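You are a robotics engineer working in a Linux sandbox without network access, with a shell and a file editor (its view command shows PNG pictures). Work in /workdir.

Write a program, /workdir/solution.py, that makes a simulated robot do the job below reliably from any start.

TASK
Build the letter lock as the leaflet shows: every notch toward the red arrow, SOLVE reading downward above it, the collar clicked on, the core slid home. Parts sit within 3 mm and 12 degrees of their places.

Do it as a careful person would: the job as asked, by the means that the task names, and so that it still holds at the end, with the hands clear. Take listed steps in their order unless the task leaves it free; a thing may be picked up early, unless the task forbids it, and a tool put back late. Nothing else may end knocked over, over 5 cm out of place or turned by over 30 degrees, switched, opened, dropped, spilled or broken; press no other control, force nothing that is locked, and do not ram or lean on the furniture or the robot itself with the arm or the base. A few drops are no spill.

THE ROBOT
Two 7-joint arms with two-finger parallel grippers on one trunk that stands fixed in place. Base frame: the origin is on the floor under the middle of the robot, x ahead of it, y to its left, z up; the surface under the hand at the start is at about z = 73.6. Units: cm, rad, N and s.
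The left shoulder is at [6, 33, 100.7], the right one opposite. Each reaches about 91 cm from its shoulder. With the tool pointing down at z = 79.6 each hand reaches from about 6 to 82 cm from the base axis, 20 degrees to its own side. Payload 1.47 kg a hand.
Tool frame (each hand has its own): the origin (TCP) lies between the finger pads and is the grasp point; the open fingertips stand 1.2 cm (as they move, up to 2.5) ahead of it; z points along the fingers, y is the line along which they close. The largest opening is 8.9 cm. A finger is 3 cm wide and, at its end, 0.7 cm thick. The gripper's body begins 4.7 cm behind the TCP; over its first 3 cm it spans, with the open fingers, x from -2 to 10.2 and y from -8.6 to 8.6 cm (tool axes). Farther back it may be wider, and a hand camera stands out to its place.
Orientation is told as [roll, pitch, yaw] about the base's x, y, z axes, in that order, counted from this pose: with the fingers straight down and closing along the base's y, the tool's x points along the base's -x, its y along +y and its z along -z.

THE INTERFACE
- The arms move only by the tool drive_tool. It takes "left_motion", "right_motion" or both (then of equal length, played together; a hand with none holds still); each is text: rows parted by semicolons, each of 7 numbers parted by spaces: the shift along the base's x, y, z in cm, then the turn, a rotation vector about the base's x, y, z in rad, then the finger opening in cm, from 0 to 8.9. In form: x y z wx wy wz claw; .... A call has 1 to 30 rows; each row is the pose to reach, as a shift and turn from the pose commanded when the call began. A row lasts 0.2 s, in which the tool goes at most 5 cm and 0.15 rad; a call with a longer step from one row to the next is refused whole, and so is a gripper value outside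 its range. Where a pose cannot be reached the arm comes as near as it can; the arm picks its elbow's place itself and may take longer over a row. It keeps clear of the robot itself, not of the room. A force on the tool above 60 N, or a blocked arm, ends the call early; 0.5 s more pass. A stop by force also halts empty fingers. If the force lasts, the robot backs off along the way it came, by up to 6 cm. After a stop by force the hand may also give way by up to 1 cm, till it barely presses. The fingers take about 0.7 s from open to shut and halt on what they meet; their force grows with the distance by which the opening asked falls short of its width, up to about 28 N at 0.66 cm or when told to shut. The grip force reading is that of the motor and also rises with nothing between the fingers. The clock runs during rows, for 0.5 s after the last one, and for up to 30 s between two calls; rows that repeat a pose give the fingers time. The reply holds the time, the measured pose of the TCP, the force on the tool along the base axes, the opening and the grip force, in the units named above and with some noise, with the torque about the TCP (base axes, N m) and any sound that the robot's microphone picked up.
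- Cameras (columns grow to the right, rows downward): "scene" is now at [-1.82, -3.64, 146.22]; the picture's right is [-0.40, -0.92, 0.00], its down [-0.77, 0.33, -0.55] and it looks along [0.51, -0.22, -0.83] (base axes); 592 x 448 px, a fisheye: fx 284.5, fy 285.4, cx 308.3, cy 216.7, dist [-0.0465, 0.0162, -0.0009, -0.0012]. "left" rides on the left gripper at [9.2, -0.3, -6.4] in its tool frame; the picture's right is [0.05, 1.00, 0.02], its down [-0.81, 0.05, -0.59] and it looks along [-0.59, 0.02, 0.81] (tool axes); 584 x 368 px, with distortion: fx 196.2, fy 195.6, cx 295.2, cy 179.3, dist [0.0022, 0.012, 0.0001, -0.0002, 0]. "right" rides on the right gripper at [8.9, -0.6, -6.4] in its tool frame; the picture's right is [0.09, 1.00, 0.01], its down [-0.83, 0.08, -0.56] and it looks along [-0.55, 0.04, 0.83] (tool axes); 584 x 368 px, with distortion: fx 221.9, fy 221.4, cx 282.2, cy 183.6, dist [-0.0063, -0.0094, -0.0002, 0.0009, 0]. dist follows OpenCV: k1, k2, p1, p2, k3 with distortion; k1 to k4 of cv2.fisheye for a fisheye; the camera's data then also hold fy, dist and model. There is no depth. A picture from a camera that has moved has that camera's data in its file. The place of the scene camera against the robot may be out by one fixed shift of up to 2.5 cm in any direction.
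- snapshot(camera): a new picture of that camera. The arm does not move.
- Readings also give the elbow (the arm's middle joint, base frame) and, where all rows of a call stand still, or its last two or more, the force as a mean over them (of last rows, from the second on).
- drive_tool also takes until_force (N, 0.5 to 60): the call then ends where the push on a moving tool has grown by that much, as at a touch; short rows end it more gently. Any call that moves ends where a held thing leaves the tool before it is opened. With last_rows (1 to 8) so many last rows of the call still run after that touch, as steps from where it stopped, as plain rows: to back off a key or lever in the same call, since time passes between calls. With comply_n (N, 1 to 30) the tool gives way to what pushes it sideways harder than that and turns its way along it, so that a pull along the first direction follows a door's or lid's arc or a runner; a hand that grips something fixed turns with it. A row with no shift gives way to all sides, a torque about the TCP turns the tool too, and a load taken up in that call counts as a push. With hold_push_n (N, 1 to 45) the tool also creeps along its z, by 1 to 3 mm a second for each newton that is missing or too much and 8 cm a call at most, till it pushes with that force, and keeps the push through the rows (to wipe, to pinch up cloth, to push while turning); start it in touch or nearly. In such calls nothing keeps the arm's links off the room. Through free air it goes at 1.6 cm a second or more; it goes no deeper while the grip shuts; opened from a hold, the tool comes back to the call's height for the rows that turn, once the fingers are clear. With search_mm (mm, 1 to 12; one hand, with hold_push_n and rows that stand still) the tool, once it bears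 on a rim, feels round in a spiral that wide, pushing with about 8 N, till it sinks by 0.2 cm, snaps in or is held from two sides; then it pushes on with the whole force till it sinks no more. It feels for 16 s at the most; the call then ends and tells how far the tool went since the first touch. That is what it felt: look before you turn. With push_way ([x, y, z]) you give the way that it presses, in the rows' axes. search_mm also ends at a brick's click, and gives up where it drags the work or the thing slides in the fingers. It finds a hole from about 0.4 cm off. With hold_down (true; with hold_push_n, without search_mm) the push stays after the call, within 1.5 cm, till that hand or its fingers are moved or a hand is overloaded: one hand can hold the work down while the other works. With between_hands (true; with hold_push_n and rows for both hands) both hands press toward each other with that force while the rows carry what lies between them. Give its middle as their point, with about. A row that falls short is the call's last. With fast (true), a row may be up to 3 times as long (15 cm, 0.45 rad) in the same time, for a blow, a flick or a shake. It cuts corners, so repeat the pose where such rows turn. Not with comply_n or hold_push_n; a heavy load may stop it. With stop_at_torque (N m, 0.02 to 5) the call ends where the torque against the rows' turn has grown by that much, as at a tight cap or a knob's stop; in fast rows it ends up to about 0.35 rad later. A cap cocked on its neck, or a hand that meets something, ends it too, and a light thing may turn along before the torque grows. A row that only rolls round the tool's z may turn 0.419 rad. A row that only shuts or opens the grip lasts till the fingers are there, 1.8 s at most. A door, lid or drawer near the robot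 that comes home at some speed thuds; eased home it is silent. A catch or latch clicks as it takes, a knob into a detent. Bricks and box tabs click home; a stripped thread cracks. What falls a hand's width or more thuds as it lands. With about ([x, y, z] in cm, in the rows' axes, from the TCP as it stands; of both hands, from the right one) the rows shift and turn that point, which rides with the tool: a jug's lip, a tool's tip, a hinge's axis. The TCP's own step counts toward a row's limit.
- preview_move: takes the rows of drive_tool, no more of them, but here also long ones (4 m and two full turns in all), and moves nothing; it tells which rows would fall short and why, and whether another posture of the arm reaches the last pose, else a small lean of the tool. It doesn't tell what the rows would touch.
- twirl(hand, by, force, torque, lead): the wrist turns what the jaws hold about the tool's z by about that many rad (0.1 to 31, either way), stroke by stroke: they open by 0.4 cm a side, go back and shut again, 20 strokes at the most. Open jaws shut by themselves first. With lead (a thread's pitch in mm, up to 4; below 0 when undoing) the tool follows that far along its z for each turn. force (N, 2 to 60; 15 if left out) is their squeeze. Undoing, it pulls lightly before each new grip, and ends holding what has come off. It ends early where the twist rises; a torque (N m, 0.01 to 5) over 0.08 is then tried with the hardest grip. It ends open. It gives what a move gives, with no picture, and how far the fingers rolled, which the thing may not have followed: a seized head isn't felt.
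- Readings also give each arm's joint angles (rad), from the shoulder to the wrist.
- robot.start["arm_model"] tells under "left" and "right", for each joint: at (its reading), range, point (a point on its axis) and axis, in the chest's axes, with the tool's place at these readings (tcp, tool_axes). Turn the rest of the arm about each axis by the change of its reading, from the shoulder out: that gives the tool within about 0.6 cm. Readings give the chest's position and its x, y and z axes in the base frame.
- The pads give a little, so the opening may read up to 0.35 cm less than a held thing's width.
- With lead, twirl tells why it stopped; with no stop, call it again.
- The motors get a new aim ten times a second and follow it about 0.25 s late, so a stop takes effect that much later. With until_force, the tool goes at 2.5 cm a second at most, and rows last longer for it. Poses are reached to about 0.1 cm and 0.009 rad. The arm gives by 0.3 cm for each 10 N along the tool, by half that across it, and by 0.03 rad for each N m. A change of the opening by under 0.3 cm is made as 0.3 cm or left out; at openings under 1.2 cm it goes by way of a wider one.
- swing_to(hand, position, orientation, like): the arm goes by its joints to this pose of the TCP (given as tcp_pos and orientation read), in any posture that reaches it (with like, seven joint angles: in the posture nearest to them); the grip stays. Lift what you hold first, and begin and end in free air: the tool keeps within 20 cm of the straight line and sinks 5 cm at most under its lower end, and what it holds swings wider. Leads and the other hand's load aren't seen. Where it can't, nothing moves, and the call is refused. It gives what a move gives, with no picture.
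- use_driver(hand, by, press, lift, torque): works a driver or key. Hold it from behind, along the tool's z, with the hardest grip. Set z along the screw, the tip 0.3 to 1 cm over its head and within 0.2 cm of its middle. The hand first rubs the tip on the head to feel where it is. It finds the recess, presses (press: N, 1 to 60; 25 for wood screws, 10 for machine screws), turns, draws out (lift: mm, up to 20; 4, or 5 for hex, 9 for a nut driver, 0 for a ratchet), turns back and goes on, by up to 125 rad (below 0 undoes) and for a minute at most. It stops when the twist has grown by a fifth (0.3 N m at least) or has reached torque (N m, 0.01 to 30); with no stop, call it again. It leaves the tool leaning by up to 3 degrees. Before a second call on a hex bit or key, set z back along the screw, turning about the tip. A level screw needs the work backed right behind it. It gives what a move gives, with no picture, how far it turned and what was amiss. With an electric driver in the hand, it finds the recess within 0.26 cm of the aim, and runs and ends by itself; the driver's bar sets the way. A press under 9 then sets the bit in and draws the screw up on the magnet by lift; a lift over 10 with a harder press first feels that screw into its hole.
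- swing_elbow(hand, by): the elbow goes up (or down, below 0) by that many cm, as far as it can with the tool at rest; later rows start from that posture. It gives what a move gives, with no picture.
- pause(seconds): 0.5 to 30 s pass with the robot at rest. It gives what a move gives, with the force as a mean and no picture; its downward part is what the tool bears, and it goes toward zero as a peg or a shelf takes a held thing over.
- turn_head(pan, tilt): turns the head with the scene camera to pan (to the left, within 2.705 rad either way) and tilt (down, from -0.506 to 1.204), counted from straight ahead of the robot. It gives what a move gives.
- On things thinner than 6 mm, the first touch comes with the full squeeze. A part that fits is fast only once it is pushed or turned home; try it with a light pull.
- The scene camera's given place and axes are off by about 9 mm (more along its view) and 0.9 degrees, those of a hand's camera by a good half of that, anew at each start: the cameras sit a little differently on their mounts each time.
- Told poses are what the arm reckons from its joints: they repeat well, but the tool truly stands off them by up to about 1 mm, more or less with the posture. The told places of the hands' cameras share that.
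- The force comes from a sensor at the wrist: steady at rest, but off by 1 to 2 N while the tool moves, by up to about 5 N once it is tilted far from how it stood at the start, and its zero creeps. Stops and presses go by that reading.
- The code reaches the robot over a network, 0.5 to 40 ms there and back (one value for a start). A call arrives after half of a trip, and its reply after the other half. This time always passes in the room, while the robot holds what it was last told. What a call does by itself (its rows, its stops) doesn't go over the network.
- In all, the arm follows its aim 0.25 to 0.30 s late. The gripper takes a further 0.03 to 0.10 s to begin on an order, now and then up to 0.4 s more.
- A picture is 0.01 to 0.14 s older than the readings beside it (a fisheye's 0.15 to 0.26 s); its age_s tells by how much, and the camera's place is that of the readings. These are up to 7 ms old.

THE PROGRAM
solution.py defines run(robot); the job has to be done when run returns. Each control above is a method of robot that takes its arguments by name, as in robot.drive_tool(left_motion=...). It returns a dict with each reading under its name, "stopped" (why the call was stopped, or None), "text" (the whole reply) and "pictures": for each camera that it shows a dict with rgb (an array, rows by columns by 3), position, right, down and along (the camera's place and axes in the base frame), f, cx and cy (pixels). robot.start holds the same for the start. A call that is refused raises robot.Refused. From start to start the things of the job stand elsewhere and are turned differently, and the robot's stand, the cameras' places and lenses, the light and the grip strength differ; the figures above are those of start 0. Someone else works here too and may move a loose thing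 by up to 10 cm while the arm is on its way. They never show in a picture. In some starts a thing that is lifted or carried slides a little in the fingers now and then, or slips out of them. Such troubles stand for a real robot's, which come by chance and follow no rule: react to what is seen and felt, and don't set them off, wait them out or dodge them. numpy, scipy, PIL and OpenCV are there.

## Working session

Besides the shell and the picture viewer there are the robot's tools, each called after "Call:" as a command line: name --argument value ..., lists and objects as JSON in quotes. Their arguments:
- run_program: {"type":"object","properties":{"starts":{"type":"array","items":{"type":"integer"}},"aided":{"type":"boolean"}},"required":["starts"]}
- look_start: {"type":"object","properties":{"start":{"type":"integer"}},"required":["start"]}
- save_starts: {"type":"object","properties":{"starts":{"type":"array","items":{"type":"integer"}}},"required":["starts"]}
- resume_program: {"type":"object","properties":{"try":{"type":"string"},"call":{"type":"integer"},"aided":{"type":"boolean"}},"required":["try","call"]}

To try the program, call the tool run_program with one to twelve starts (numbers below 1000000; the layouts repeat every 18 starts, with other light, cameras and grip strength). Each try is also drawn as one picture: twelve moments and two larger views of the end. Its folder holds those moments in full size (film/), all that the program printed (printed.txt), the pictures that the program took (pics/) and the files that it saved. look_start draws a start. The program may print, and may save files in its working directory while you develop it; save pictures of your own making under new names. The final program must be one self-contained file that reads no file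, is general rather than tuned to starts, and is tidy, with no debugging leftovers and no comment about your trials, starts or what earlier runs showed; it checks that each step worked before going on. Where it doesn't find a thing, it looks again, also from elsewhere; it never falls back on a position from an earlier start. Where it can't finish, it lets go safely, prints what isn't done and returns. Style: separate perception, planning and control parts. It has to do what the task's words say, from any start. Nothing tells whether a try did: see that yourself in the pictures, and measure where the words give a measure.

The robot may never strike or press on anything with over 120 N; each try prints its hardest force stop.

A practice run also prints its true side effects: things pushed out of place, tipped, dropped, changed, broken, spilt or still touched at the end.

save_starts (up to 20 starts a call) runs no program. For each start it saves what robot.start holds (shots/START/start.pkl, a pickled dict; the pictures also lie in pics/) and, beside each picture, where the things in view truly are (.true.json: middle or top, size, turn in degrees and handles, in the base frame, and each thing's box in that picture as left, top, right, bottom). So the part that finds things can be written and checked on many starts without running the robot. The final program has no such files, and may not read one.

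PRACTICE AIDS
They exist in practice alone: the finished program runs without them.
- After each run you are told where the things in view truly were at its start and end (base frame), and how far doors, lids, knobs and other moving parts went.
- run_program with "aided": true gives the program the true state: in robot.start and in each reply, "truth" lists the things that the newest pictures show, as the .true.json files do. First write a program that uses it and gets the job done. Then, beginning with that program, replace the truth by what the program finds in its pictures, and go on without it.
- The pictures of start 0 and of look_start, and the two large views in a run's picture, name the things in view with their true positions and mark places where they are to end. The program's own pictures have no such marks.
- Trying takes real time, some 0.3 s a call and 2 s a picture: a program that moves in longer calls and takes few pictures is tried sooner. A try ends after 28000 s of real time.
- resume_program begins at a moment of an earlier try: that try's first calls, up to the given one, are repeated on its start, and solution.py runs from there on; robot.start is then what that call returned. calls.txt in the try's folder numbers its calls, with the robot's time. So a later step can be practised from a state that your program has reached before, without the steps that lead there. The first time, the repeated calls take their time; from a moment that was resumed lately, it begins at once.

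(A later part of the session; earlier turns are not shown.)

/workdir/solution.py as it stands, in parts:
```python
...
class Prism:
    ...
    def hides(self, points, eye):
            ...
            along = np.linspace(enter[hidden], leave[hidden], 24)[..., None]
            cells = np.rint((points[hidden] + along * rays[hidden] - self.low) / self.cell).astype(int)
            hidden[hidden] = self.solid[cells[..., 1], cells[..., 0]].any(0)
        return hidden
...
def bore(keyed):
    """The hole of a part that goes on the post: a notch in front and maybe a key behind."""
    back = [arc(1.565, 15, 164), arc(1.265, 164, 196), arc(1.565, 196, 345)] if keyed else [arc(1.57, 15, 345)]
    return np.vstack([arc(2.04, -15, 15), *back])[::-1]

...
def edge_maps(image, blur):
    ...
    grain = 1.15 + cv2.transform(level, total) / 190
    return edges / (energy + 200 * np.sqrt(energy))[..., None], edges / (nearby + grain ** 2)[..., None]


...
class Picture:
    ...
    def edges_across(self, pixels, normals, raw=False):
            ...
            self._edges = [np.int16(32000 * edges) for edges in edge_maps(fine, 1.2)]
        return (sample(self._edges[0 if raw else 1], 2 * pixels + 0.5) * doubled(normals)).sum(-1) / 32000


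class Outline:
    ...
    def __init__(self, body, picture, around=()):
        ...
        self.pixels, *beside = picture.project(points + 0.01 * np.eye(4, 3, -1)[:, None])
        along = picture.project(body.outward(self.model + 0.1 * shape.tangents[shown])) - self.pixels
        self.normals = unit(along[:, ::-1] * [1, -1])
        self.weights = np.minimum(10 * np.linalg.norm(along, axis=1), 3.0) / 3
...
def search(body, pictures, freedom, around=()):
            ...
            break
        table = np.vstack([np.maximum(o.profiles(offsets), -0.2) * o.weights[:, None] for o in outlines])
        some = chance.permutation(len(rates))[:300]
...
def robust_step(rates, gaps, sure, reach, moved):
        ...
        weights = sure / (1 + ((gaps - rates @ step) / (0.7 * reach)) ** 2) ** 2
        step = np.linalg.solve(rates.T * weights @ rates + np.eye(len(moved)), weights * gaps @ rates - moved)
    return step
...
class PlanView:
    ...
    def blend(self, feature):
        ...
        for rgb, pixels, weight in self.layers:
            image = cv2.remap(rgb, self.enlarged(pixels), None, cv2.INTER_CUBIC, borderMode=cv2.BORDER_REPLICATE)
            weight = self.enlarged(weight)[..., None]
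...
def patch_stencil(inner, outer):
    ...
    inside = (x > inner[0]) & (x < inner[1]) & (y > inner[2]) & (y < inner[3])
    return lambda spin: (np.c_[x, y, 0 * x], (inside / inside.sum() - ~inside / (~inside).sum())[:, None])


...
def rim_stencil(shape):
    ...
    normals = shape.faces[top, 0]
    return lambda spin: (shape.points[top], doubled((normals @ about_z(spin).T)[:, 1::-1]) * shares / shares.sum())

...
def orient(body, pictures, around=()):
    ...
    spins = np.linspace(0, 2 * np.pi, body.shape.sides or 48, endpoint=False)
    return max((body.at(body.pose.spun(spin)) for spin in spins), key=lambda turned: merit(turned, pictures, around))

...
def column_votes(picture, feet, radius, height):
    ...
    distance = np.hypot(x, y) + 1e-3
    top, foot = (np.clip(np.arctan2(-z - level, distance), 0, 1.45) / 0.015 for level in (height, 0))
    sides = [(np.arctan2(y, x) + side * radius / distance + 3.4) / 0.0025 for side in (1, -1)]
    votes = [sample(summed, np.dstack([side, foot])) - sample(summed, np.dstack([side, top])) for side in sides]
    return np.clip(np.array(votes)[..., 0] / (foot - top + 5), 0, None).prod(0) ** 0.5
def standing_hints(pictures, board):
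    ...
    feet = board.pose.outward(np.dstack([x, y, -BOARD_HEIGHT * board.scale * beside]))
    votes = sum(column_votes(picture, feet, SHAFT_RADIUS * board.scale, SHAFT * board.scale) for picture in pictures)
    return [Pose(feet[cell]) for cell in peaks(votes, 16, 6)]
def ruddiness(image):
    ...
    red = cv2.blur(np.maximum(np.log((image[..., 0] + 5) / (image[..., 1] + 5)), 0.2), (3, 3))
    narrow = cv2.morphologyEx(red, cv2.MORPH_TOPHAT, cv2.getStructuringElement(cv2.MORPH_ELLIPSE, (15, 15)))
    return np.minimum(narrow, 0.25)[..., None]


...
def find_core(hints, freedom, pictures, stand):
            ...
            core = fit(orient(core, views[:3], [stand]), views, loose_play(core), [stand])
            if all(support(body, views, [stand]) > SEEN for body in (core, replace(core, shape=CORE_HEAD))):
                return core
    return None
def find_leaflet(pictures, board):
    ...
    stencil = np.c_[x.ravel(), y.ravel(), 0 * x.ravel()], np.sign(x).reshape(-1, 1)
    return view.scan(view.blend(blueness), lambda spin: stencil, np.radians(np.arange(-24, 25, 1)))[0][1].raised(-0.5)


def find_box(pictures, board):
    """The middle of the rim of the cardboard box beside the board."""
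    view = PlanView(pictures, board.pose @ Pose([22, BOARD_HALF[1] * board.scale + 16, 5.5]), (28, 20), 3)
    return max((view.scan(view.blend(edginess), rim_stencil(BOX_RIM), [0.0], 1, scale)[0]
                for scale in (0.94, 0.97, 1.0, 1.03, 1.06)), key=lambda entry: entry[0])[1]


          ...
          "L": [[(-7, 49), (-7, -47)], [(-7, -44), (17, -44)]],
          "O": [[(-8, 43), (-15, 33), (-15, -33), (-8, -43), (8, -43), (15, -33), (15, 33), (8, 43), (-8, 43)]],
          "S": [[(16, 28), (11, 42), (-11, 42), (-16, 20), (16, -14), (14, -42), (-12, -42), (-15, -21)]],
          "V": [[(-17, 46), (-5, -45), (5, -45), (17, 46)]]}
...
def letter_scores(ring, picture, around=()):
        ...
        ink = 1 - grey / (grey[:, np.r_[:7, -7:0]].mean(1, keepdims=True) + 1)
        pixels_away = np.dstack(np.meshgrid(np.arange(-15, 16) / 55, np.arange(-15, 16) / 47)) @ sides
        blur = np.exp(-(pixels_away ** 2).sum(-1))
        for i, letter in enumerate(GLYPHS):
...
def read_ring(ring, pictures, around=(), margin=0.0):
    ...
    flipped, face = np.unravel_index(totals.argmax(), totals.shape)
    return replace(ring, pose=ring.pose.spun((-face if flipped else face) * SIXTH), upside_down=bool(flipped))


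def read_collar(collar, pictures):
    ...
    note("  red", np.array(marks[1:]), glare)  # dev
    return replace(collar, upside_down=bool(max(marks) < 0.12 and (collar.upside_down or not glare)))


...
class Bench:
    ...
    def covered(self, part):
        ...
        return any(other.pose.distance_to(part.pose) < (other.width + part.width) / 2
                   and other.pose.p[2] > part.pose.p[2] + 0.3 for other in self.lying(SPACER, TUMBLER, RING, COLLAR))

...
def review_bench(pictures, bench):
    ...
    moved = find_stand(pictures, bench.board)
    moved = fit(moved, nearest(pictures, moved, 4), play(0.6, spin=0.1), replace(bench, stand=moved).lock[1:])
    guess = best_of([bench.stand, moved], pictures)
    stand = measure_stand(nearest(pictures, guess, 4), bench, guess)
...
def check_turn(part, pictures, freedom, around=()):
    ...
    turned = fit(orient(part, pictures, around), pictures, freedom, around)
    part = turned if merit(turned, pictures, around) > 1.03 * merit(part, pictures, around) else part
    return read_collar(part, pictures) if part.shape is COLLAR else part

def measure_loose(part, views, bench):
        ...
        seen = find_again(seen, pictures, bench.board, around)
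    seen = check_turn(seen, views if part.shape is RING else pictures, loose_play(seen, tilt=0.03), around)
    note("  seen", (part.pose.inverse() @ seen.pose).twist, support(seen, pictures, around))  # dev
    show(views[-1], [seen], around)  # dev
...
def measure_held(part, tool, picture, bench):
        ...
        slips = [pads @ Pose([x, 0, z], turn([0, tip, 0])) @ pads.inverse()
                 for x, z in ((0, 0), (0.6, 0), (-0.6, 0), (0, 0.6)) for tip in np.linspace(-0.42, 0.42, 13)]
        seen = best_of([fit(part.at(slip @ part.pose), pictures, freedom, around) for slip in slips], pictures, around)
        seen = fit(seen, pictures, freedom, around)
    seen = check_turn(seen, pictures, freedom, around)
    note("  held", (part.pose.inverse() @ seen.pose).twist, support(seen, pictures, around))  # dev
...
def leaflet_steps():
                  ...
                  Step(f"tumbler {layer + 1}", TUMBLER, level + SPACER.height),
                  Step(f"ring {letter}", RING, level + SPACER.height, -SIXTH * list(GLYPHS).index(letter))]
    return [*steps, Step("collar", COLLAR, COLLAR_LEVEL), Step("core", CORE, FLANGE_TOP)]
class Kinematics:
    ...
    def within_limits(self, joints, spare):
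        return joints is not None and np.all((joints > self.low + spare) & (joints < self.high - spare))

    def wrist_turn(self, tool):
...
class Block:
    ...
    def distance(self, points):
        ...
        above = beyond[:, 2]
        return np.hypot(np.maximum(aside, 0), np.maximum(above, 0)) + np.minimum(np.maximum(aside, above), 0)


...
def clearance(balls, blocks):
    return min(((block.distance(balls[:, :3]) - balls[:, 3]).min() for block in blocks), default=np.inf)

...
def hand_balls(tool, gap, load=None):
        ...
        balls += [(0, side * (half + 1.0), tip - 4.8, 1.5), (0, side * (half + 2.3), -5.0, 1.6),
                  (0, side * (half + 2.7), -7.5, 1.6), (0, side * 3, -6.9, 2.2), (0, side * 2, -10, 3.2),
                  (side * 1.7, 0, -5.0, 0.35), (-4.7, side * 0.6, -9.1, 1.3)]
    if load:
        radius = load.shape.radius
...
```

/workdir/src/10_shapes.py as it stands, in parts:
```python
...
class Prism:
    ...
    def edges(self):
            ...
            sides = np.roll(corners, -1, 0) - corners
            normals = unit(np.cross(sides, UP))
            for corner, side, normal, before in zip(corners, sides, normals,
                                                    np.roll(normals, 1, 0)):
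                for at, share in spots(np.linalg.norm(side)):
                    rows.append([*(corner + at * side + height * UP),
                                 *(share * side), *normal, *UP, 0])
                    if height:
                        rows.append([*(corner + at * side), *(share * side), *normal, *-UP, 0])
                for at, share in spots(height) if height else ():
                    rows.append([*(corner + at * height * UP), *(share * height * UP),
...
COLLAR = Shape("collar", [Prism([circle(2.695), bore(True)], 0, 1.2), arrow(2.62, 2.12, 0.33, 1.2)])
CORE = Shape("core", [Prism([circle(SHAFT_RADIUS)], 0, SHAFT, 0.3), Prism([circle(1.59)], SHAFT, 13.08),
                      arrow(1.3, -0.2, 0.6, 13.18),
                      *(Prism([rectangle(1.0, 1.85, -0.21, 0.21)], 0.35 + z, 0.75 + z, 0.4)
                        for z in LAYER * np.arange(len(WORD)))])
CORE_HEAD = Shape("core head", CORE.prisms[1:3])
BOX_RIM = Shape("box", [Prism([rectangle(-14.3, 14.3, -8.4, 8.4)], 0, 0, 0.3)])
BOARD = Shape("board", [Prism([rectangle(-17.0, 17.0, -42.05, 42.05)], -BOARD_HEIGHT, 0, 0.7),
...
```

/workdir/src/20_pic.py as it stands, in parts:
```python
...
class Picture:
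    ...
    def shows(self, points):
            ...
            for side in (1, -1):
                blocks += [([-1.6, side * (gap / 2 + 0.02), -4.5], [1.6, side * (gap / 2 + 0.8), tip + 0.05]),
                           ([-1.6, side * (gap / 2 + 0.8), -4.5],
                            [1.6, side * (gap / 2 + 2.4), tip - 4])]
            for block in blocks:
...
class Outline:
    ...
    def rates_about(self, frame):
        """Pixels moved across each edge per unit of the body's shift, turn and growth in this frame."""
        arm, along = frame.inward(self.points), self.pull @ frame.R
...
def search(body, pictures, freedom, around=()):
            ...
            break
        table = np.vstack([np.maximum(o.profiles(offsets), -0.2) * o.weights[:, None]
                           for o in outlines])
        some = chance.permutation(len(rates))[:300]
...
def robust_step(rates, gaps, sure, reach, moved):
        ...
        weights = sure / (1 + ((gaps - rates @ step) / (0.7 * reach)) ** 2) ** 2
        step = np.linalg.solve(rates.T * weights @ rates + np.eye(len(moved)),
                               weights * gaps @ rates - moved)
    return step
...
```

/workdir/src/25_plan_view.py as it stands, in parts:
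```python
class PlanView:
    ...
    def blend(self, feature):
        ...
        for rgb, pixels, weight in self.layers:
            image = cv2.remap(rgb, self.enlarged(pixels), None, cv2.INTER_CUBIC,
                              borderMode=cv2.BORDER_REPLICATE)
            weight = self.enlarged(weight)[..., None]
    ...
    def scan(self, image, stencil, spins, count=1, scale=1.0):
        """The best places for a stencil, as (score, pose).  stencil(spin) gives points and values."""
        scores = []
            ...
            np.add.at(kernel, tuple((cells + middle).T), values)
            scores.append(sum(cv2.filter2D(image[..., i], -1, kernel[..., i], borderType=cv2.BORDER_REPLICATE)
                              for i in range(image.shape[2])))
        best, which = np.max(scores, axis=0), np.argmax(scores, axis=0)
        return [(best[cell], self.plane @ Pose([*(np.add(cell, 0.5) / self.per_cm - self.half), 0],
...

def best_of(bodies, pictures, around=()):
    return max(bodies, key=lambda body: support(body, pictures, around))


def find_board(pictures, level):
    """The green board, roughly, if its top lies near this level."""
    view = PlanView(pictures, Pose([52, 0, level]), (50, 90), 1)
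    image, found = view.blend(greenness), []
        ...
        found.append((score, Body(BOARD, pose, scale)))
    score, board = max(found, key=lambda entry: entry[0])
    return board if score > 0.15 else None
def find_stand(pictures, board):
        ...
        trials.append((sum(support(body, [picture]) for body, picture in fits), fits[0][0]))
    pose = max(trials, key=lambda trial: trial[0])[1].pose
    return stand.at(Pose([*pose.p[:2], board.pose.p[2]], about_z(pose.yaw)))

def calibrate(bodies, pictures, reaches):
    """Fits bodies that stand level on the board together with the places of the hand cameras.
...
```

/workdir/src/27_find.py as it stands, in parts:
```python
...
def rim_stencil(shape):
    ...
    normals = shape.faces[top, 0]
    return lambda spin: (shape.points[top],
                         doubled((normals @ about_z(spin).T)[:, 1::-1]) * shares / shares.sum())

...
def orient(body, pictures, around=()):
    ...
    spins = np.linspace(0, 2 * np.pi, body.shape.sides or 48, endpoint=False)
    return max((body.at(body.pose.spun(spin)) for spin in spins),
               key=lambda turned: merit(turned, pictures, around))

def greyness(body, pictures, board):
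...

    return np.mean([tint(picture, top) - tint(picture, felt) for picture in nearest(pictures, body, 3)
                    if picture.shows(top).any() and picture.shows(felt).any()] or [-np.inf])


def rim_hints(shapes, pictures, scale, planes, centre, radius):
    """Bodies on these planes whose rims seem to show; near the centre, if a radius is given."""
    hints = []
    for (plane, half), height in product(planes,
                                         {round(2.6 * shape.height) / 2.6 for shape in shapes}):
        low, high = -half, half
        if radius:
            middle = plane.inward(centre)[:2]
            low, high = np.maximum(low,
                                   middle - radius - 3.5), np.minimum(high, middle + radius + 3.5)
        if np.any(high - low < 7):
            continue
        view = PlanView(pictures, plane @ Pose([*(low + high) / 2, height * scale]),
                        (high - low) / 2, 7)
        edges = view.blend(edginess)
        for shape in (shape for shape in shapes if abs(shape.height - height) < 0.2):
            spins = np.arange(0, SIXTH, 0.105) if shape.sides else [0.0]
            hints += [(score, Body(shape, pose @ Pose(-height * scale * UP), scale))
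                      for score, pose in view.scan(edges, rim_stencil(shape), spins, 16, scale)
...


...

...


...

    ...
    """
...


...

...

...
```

```bash
cd /workdir && rm -rf src && cp -r /tmp/src_before src && mkdir -p bak/027pre && cp -r src bak/027pre/ && cat > /tmp/e.py <<'EOF'
exec(open('/workdir/dev/ed.py').read())
# ---- shapes
sub('''            normals = unit(np.cross(sides, UP))
            for corner, side, normal, before in zip(corners, sides, normals, np.roll(normals, 1, 0)):
                for at, share in spots(np.linalg.norm(side)):
                    rows.append([*(corner + at * side + height * UP), *(share * side), *normal, *UP, 0])
                    if height:
                        rows.append([*(corner + at * side), *(share * side), *normal, *-UP, 0])
''','''            normals = unit(np.cross(sides, UP))
            previous = np.roll(normals, 1, 0)
            for corner, side, normal, before in zip(corners, sides, normals, previous):
                for at, share in spots(np.linalg.norm(side)):
                    point = corner + at * side
                    rows.append([*(point + height * UP), *(share * side), *normal, *UP, 0])
                    if height:
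                        rows.append([*point, *(share * side), *normal, *-UP, 0])
''')
sub('''            cells = np.rint((points[hidden] + along * rays[hidden] - self.low) / self.cell).astype(int)
''','''            inside = points[hidden] + along * rays[hidden]
            cells = np.rint((inside - self.low) / self.cell).astype(int)
''')
sub('''    back = [arc(1.565, 15, 164), arc(1.265, 164, 196), arc(1.565, 196, 345)] if keyed else [arc(1.57, 15, 345)]
''','''    if keyed:
        back = [arc(1.565, 15, 164), arc(1.265, 164, 196), arc(1.565, 196, 345)]
    else:
        back = [arc(1.57, 15, 345)]
''')
sub('''0, SHAFT, 0.3), Prism([circle(1.59)], SHAFT, 13.08),
''','''0, SHAFT, 0.3),
                      Prism([circle(1.59)], SHAFT, 13.08),
''')
# ---- pictures
sub('''    return edges / (energy + 200 * np.sqrt(energy))[..., None], edges / (nearby + grain ** 2)[..., None]
''','''    return [edges / norm[..., None] for norm in (energy + 200 * np.sqrt(energy), nearby + grain ** 2)]
'''.replace('''    return [edges / norm[..., None] for norm in (energy + 200 * np.sqrt(energy), nearby + grain ** 2)]
''','''    return (edges / (energy + 200 * np.sqrt(energy))[..., None],
            edges / (nearby + grain ** 2)[..., None])
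'''))
sub('''                blocks += [([-1.6, side * (gap / 2 + 0.02), -4.5], [1.6, side * (gap / 2 + 0.8), tip + 0.05]),
                           ([-1.6, side * (gap / 2 + 0.8), -4.5], [1.6, side * (gap / 2 + 2.4), tip - 4])]
''','''                pad, back, link = (side * (gap / 2 + out) for out in (0.02, 0.8, 2.4))
                blocks += [([-1.6, pad, -4.5], [1.6, back, tip + 0.05]),
                           ([-1.6, back, -4.5], [1.6, link, tip - 4])]
''')
sub('''        return (sample(self._edges[0 if raw else 1], 2 * pixels + 0.5) * doubled(normals)).sum(-1) / 32000
''','''        edges = sample(self._edges[0 if raw else 1], 2 * pixels + 0.5)
        return (edges * doubled(normals)).sum(-1) / 32000
''')
sub('''        along = picture.project(body.outward(self.model + 0.1 * shape.tangents[shown])) - self.pixels
''','''        onward = body.outward(self.model + 0.1 * shape.tangents[shown])
        along = picture.project(onward) - self.pixels
''')
sub('''* o.weights[:, None] for o in outlines])''','''* o.weights[:, None]
                           for o in outlines])''')
sub('''np.eye(len(moved)), weights * gaps''','''np.eye(len(moved)),
                               weights * gaps''')
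sub('''"""Pixels moved across each edge per unit of the body's shift, turn and growth in this frame."""''','''"""Pixels moved across each edge per unit of shift, turn and growth in this frame."""''')
# ---- plan view
sub('''cv2.INTER_CUBIC, borderMode=cv2.BORDER_REPLICATE)''','''cv2.INTER_CUBIC,
                              borderMode=cv2.BORDER_REPLICATE)''')
sub('''"""The best places for a stencil, as (score, pose).  stencil(spin) gives points and values."""''','''"""The best places, as (score, pose), for a stencil: its points and values at a spin."""''')
sub('''kernel[..., i], borderType=cv2.BORDER_REPLICATE)
''','''kernel[..., i],
                                           borderType=cv2.BORDER_REPLICATE)
''')
sub('''    return lambda spin: (np.c_[x, y, 0 * x], (inside / inside.sum() - ~inside / (~inside).sum())[:, None])
''','''    values = inside / inside.sum() - ~inside / (~inside).sum()
    return lambda spin: (np.c_[x, y, 0 * x], values[:, None])
''')
between('def calibrate(bodies',None,'''def match_from_afar(body, outline, reach):
    """Like Outline.match, where the edges are too far off to be told apart one by one."""
    picture = outline.picture
    found = search(body, [picture], reach * play(0.15, 0.12, 0.001, 0.05 / body.shape.radius))
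    pixels = picture.project(found.outward(outline.model))
    return (((pixels - outline.pixels) * outline.normals).sum(1),
            outline.weights * np.maximum(picture.edges_across(pixels, outline.normals), 0))


def calibrate(bodies, pictures, reaches):
    """Fits bodies that stand level on the board together with the places of the hand cameras.

    The unknowns are both cameras' mounts, the height and scale that the bodies share, each
    body's place and turn, and a slight error of each picture.
    """
    mounts = pictures[0].mounts
    first_body, first_picture = 14, 14 + 3 * len(bodies)
    freedom = np.r_[np.tile([0.4] * 3 + [0.008] * 3, 2), 1.0, 0.03,
                    np.tile([1.0, 1.0, 0.1], len(bodies)),
                    np.tile([0.03] * 3 + [0.001] * 3, len(pictures))]
    for reach in reaches:
        rates, matches = [], []
        for (i, body), (j, picture) in product(enumerate(bodies), enumerate(pictures)):
            edges = Outline(body, picture)
            if edges.weights.sum() < 25:
                continue
            matches.append(edges.match(reach) if reach < 3 else match_from_afar(body, edges, reach))
            rows = np.zeros((len(edges.model), len(freedom)))
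            of_camera = -edges.rates_about(picture.pose)[:, :6]
            for start, block in ((6 * HANDS.index(picture.camera), of_camera),
                                 (12, edges.rates[:, [2, 6]]),
                                 (first_body + 3 * i, edges.rates[:, [0, 1, 5]]),
                                 (first_picture + 6 * j, of_camera)):
                rows[:, start:start + block.shape[1]] = block
            rates.append(rows * freedom)
        rates, moved = np.vstack(rates), np.zeros(len(freedom))
        moved[:12] = np.concatenate([mounts[hand].twist for hand in HANDS])
        step = freedom * robust_step(rates, *np.hstack(matches), reach, moved / freedom)
        for hand, twist in zip(HANDS, step[:12].reshape(2, 6)):
            mounts[hand] = mounts[hand].nudged(twist)
        (rise, growth), moves = step[12:first_body], step[first_body:first_picture].reshape(-1, 3)
        bodies = [changed(body, np.array([x, y, rise, 0, 0, spin, growth]))
                  for body, (x, y, spin) in zip(bodies, moves)]
    return bodies


''')
sub('''def best_of(bodies, pictures, around=()):
    return max(bodies, key=lambda body: support(body, pictures, around))
''','''def best_of(bodies, pictures, around=()):
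    return max(bodies, key=lambda body: support(body, pictures, around))


def best_first(entries):
    return sorted(entries, key=lambda entry: -entry[0])
''')
sub('score, board = max(found, key=lambda entry: entry[0])','score, board = best_first(found)[0]')
sub('pose = max(trials, key=lambda trial: trial[0])[1].pose','pose = best_first(trials)[0][1].pose')
# ---- find
sub('''    return lambda spin: (shape.points[top], doubled(''','''    return lambda spin: (shape.points[top],
                         doubled(''')
sub('''for spin in spins), key=lambda turned''','''for spin in spins),
               key=lambda turned''')
sub('''    return np.mean([tint(picture, top) - tint(picture, felt) for picture in nearest(pictures, body, 3)
                    if picture.shows(top).any() and picture.shows(felt).any()] or [-np.inf])
''','''    return np.mean([tint(view, top) - tint(view, felt) for view in nearest(pictures, body, 3)
                    if view.shows(top).any() and view.shows(felt).any()] or [-np.inf])
''')
between('def rim_hints(','def lies_flat','''def rim_hints(shapes, pictures, scale, planes, centre, radius):
    """Bodies on these planes whose rims seem to show; near the centre, if a radius is given."""
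    hints, heights = [], {round(2.6 * shape.height) / 2.6 for shape in shapes}
    for (plane, half), height in product(planes, heights):
        low, high = -half, half
        if radius:
            middle = plane.inward(centre)[:2]
            low = np.maximum(low, middle - radius - 3.5)
            high = np.minimum(high, middle + radius + 3.5)
        if np.any(high - low < 7):
            continue
        tops = plane @ Pose([*(low + high) / 2, height * scale])
        view = PlanView(pictures, tops, (high - low) / 2, 7)
        edges = view.blend(edginess)
        for shape in (shape for shape in shapes if abs(shape.height - height) < 0.2):
            spins = np.arange(0, SIXTH, 0.105) if shape.sides else [0.0]
            hints += [(score, Body(shape, pose @ Pose(-height * scale * UP), scale))
                      for score, pose in view.scan(edges, rim_stencil(shape), spins, 16, scale)
                      if score > 0.17]
    return [body for score, body in hints
            if not any(score < 0.7 * rival and other.pose.distance_to(body.pose) < 2
                       for rival, other in hints)]


''')
between('def fit_propped(','def column_votes','''def fit_propped(body, pictures, around):
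    """Fits a part that may lie on or lean against something, at any slope."""
    tops = [Pose(body.top, turn(0.35 * heading(i * SIXTH)) @ body.pose.R) for i in range(6)]
    guesses = [body.at(top @ Pose(-body.height * UP)) for top in tops]
    fits = [fit(guess, pictures, play(0.4, 0.4, 0.2, 0.15), around) for guess in guesses]
    return fit(best_of(fits, pictures, around), pictures, play(0.25, 0.3, 0.15, 0.12), around)


def find_parts(shapes, pictures, board, around, centre=None, radius=None):
    """The flat parts of these shapes that the pictures show, within the radius if one is given.

    A part counts as propped up only if that fits much better than lying on a resting plane,
    and a ring goes before the tumbler whose outline it shows on its inside.
    """
    found = []
    aslant = [(board.pose.raised(1.2), BOARD_HALF + 5), (board.pose.raised(-0.8), BOARD_HALF + 12)]
    for planes, propped in ((resting_planes(board), False), (aslant, True)):
        for hint in rim_hints(shapes, pictures, board.scale, planes, centre, radius):
            if propped and any(share > 0.55 and body.pose.distance_to(hint.pose) < 2
                               for _, share, body, _ in found):
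                continue
            views = nearest(pictures, hint, 5)
            if propped:
                body = fit_propped(hint, views, around)
            else:
                body = fit(hint, views, loose_play(hint), around)
            if lies_flat(body, board) == (lies_flat(hint, board) and not propped):
                share = support(body, views, around) * (0.8 if propped else 1)
                odds = 1.3 if body.shape is RING else 1
                odds *= 0.8 if propped and body.pose.tilt < 0.12 else 1
                found.append((odds * share, share, body, views))
    parts = []
    for _, share, body, views in best_first(found):
        DBG.append((share, min((np.linalg.norm((body.top - other.top)[:2]) for other in parts), default=99), body))  # dev
        apart = all(np.linalg.norm((body.top - other.top)[:2]) > 1.8 for other in parts)
        if apart and share > 0.9 * SEEN:
            parts.append(refine(orient(body, views, around), views, loose_play(body), around))
    return parts


def find_again(part, pictures, board, around):
    """Whatever fits best of the part as it is and the like parts found close to it."""
    others = find_parts([part.shape], pictures, board, around, part.pose.p, 2.0)
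    close = [other for other in others if other.pose.distance_to(part.pose) < 3]
    return best_of([part, *close], pictures, around)


''')
sub('''/ 0.015 for level in (height, 0))''','''/ 0.015
                 for level in (height, 0))''')
sub('''np.dstack([side, top])) for side in sides]''','''np.dstack([side, top]))
             for side in sides]''')
sub('''SHAFT * board.scale) for picture in pictures)''','''SHAFT * board.scale)
                for picture in pictures)''')
sub('''    narrow = cv2.morphologyEx(red, cv2.MORPH_TOPHAT, cv2.getStructuringElement(cv2.MORPH_ELLIPSE, (15, 15)))
    return np.minimum(narrow, 0.25)[..., None]
''','''    disc = cv2.getStructuringElement(cv2.MORPH_ELLIPSE, (15, 15))
    return np.minimum(cv2.morphologyEx(red, cv2.MORPH_TOPHAT, disc), 0.25)[..., None]
''')
sub('''    planes += [(edge @ Pose(R=turn([0, -slope, 0])) @ Pose([6, board.pose.inward(leaflet.p)[1], 0]), (14, 26))
''','''    middle = Pose([6, board.pose.inward(leaflet.p)[1], 0])
    planes += [(edge @ Pose(R=turn([0, -slope, 0])) @ middle, (14, 26))
''')
sub('for score, pose in sorted(found, key=lambda entry: -entry[0])[:4] for spin','for _, pose in best_first(found)[:4] for spin')
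sub('''            if all(support(body, views, [stand]) > SEEN for body in (core, replace(core, shape=CORE_HEAD))):
''','''            head = replace(core, shape=CORE_HEAD)
            if all(support(body, views, [stand]) > SEEN for body in (core, head)):
''')
sub('''    return view.scan(view.blend(blueness), lambda spin: stencil, np.radians(np.arange(-24, 25, 1)))[0][1].raised(-0.5)
''','''    spins = np.radians(np.arange(-24, 25, 1))
    return view.scan(view.blend(blueness), lambda spin: stencil, spins)[0][1].raised(-0.5)
''')
sub('''    view = PlanView(pictures, board.pose @ Pose([22, BOARD_HALF[1] * board.scale + 16, 5.5]), (28, 20), 3)
    return max((view.scan(view.blend(edginess), rim_stencil(BOX_RIM), [0.0], 1, scale)[0]
                for scale in (0.94, 0.97, 1.0, 1.03, 1.06)), key=lambda entry: entry[0])[1]
''','''    beside = Pose([22, BOARD_HALF[1] * board.scale + 16, 5.5])
    view = PlanView(pictures, board.pose @ beside, (28, 20), 3)
    edges = view.blend(edginess)
    return best_first(view.scan(edges, rim_stencil(BOX_RIM), [0.0], 1, scale)[0]
                      for scale in (0.94, 0.97, 1.0, 1.03, 1.06))[0][1]
''')
# ---- letters
sub('''(-8, -43), (8, -43), (15, -33), (15, 33)''','''(-8, -43), (8, -43),
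                 (15, -33), (15, 33)''')
sub('''(-16, 20), (16, -14), (14, -42)''','''(-16, 20),
                 (16, -14), (14, -42)''')
sub('"""For each face of the ring, how likely each letter is; larger and closer matches count more."""','"""For each face of the ring, how likely each letter is; larger matches count more."""')
sub('''        if area < 15 or not picture.shows(corners).all() or any(b.hides(corners, picture.pose.p).any() for b in around):
''','''        if (area < 15 or not picture.shows(corners).all()
                or any(body.hides(corners, picture.pose.p).any() for body in around)):
''')
sub('''        pixels_away = np.dstack(np.meshgrid(np.arange(-15, 16) / 55, np.arange(-15, 16) / 47)) @ sides
''','''        cells_away = np.arange(-15, 16)
        pixels_away = np.dstack(np.meshgrid(cells_away / 55, cells_away / 47)) @ sides
''')
sub('''    """The ring with its x turned to the first letter, and which way up it is, where the letters are clear."""
''','''    """The ring with its x turned to the first letter, and which way up it is.

    What was known of it stands unless the letters speak against that by the margin.
    """
''')
sub('''    return replace(ring, pose=ring.pose.spun((-face if flipped else face) * SIXTH), upside_down=bool(flipped))
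''','''    pose = ring.pose.spun((-face if flipped else face) * SIXTH)
    return replace(ring, pose=pose, upside_down=bool(flipped))
''')
sub('''    """The collar, which is upside down if its red arrow does not show, unless glare may hide that."""
    top, marks, glare = collar.outward(np.insert(circle(2.3), 2, COLLAR.height, axis=1)), [0.0], True
''','''    """The collar: upside down if its red arrow does not show, unless glare may hide that."""
    top = collar.outward(np.insert(circle(2.3), 2, COLLAR.height, axis=1))
    marks, glare = [0.0], True
''')
sub('''    return replace(collar, upside_down=bool(max(marks) < 0.12 and (collar.upside_down or not glare)))
''','''    unmarked = max(marks) < 0.12 and (collar.upside_down or not glare)
    return replace(collar, upside_down=bool(unmarked))
''')
# ---- bench
sub('''+ 0.3 for other in self.lying(SPACER, TUMBLER, RING, COLLAR))''','''+ 0.3 for other in self.lying(*FLAT_PARTS))''')
sub('''BOX_RIM = Shape(''','''FLAT_PARTS = (SPACER, TUMBLER, RING, COLLAR)
BOX_RIM = Shape(''')
between('    on_board = [part for part','def measure_stand','''    on_board = [part for part in loose
                if part.pose.tilt < 0.05 and abs(board.inward(part.pose.p)[2]) < 0.3]
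    level = [part.at(Pose([*part.pose.p[:2], board.pose.p[2]], about_z(part.pose.yaw)))
             for part in on_board]
    bench.board, bench.stand, *level = calibrate([board, stand, *level], pictures, (1.5, 0.8))
    others = [replace(part, scale=bench.scale) for part in loose if part not in on_board]
    bench.loose = level + others
    return bench


def find_any_core(pictures, bench):
    board, stand = bench.board, bench.stand
    return (find_core(standing_hints(pictures, board), play(0.15), pictures, stand)
            or find_core(toppled_hints(pictures, board, bench.leaflet), play(0.8, 0.5, 0.1),
                         pictures, stand))


def find_loose(pictures, bench):
    """All the parts that lie about.  The greyest round one is the collar, unless that is lost."""
    cores = [core for core in [find_any_core(pictures, bench)] if core]
    around = [bench.stand, *cores]
    parts = [part for part in find_parts(FLAT_PARTS, pictures, bench.board, around)
             if not bench.threaded(part) and not bench.inside_base(part)]
    discs = {part: greyness(part, pictures, bench.board) for part in parts if not part.shape.sides}
    complete = len(discs) + sum(not part.shape.sides for part in bench.mounted) > len(WORD)
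    collar = max((part for part in discs if complete or discs[part] > -0.28),
                 key=discs.get, default=None)
    loose = [*cores, *(part for part in parts if part.shape is TUMBLER),
             *(read_ring(part, pictures, around) for part in parts if part.shape is RING)]
    for disc in discs:
        part = replace(disc, shape=COLLAR if disc is collar else SPACER)
        views = nearest(pictures, disc, 5)
        if part.shape is not disc.shape:
            part = find_again(part, views, bench.board, around)
        loose.append(read_collar(part, views) if disc is collar else part)
    return loose


''')
sub('"""The stand near the guessed pose, or None.  The base tells its turn best, the post its place."""','"""The stand near the guess, or None.  The base tells its turn best, the post its place."""')
sub('''    moved = fit(moved, nearest(pictures, moved, 4), play(0.6, spin=0.1), replace(bench, stand=moved).lock[1:])
''','''    stack = replace(bench, stand=moved).lock[1:]
    moved = fit(moved, nearest(pictures, moved, 4), play(0.6, spin=0.1), stack)
''')
sub('''    part = turned if merit(turned, pictures, around) > 1.03 * merit(part, pictures, around) else part
''','''    if merit(turned, pictures, around) > 1.03 * merit(part, pictures, around):
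        part = turned
''')
sub('''    seen = check_turn(seen, views if part.shape is RING else pictures, loose_play(seen, tilt=0.03), around)
''','''    freedom = loose_play(seen, tilt=0.03)
    seen = check_turn(seen, views if part.shape is RING else pictures, freedom, around)
''')
sub('"""The part between the fingers, where it may have slid, tipped or turned; None if it is gone."""','"""The part in the fingers, where it may have slid, tipped or turned; None if it is gone."""')
sub('''(0, 0.6)) for tip in np.linspace(-0.42, 0.42, 13)]
        seen = best_of([fit(part.at(slip @ part.pose), pictures, freedom, around) for slip in slips], pictures, around)
        seen = fit(seen, pictures, freedom, around)
''','''(0, 0.6))
                 for tip in np.linspace(-0.42, 0.42, 13)]
        fits = [fit(part.at(slip @ part.pose), pictures, freedom, around) for slip in slips]
        seen = fit(best_of(fits, pictures, around), pictures, freedom, around)
''')
between('def fit_askew(','# =====','''def fit_askew(part, pictures, bench):
    """Fits a part that fell onto the post: it lies aslant on its seat or on top, or hangs there."""
    around, freedom, top = bench.lock_top, play(0.4, 0.4, 0.15, 0.15), bench.stand.top
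    rests = [(part.top, 0.0, 0.3, 0.0), (top + 0.4 * UP, 0.0, 0.15, 0.8),
             (top, 0.0, 0.55, 1.2), (top, 0.0, 1.05, 1.8), (top, 1.2, 1.35, 2.0)]
    ways = bench.stand.pose.yaw + np.arange(12) * SIXTH / 2
    spins = np.arange(3) * SIXTH / 3 if part.shape.sides else [0]
    fits = []
    for (pivot, out, tilt, slid), way, spin in product(rests, ways, spins):
        rest = Pose(pivot + out * heading(way), about_z(way) @ turn([0, tilt, 0]))
        guess = (rest @ Pose([slid, 0, -part.height / 2])).spun(spin)
        fits.append(search(part.at(guess), pictures, freedom, around))
    return fit(best_of(fits, pictures, around), pictures, freedom, around)


''')
sub('''"""One part's place: the height of its underside on the stand, and its turn against the arrow."""''','''"""One part's place: the height of its underside on the stand, and its turn from the arrow."""''')
sub('''        return off.p[2] < 0.4 and off.tilt < 0.08 and abs(off.yaw) < (0.07 if self.shape is RING else 0.2)
''','''        leeway = 0.07 if self.shape is RING else 0.2
        return off.p[2] < 0.4 and off.tilt < 0.08 and abs(off.yaw) < leeway
''')
sub('''        level = FLANGE_TOP + layer * LAYER
''','''        level, spin = FLANGE_TOP + layer * LAYER, -SIXTH * list(GLYPHS).index(letter)
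''')
sub('level + SPACER.height, -SIXTH * list(GLYPHS).index(letter))]','level + SPACER.height, spin)]')
# ---- kin, room
sub('''        return joints is not None and np.all((joints > self.low + spare) & (joints < self.high - spare))
''','''        return (joints is not None
                and np.all((joints > self.low + spare) & (joints < self.high - spare)))
''')
sub('''        return np.hypot(np.maximum(aside, 0), np.maximum(above, 0)) + np.minimum(np.maximum(aside, above), 0)
''','''        outside = np.hypot(np.maximum(aside, 0), np.maximum(above, 0))
        return outside + np.minimum(np.maximum(aside, above), 0)
''')
sub('''.min() for block in blocks), default=np.inf)''','''.min() for block in blocks),
               default=np.inf)''')
sub('''                  (0, side * (half + 2.7), -7.5, 1.6), (0, side * 3, -6.9, 2.2), (0, side * 2, -10, 3.2),
                  (side * 1.7, 0, -5.0, 0.35), (-4.7, side * 0.6, -9.1, 1.3)]
''','''                  (0, side * (half + 2.7), -7.5, 1.6), (0, side * 3, -6.9, 2.2),
                  (0, side * 2, -10, 3.2), (side * 1.7, 0, -5.0, 0.35),
                  (-4.7, side * 0.6, -9.1, 1.3)]
''')
EOF
python3 /tmp/e.py; for f in src/[0-4]*.py; do awk 'length>100 && !/# dev$/ {print}' $f; done
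```

```text
(no output)
```

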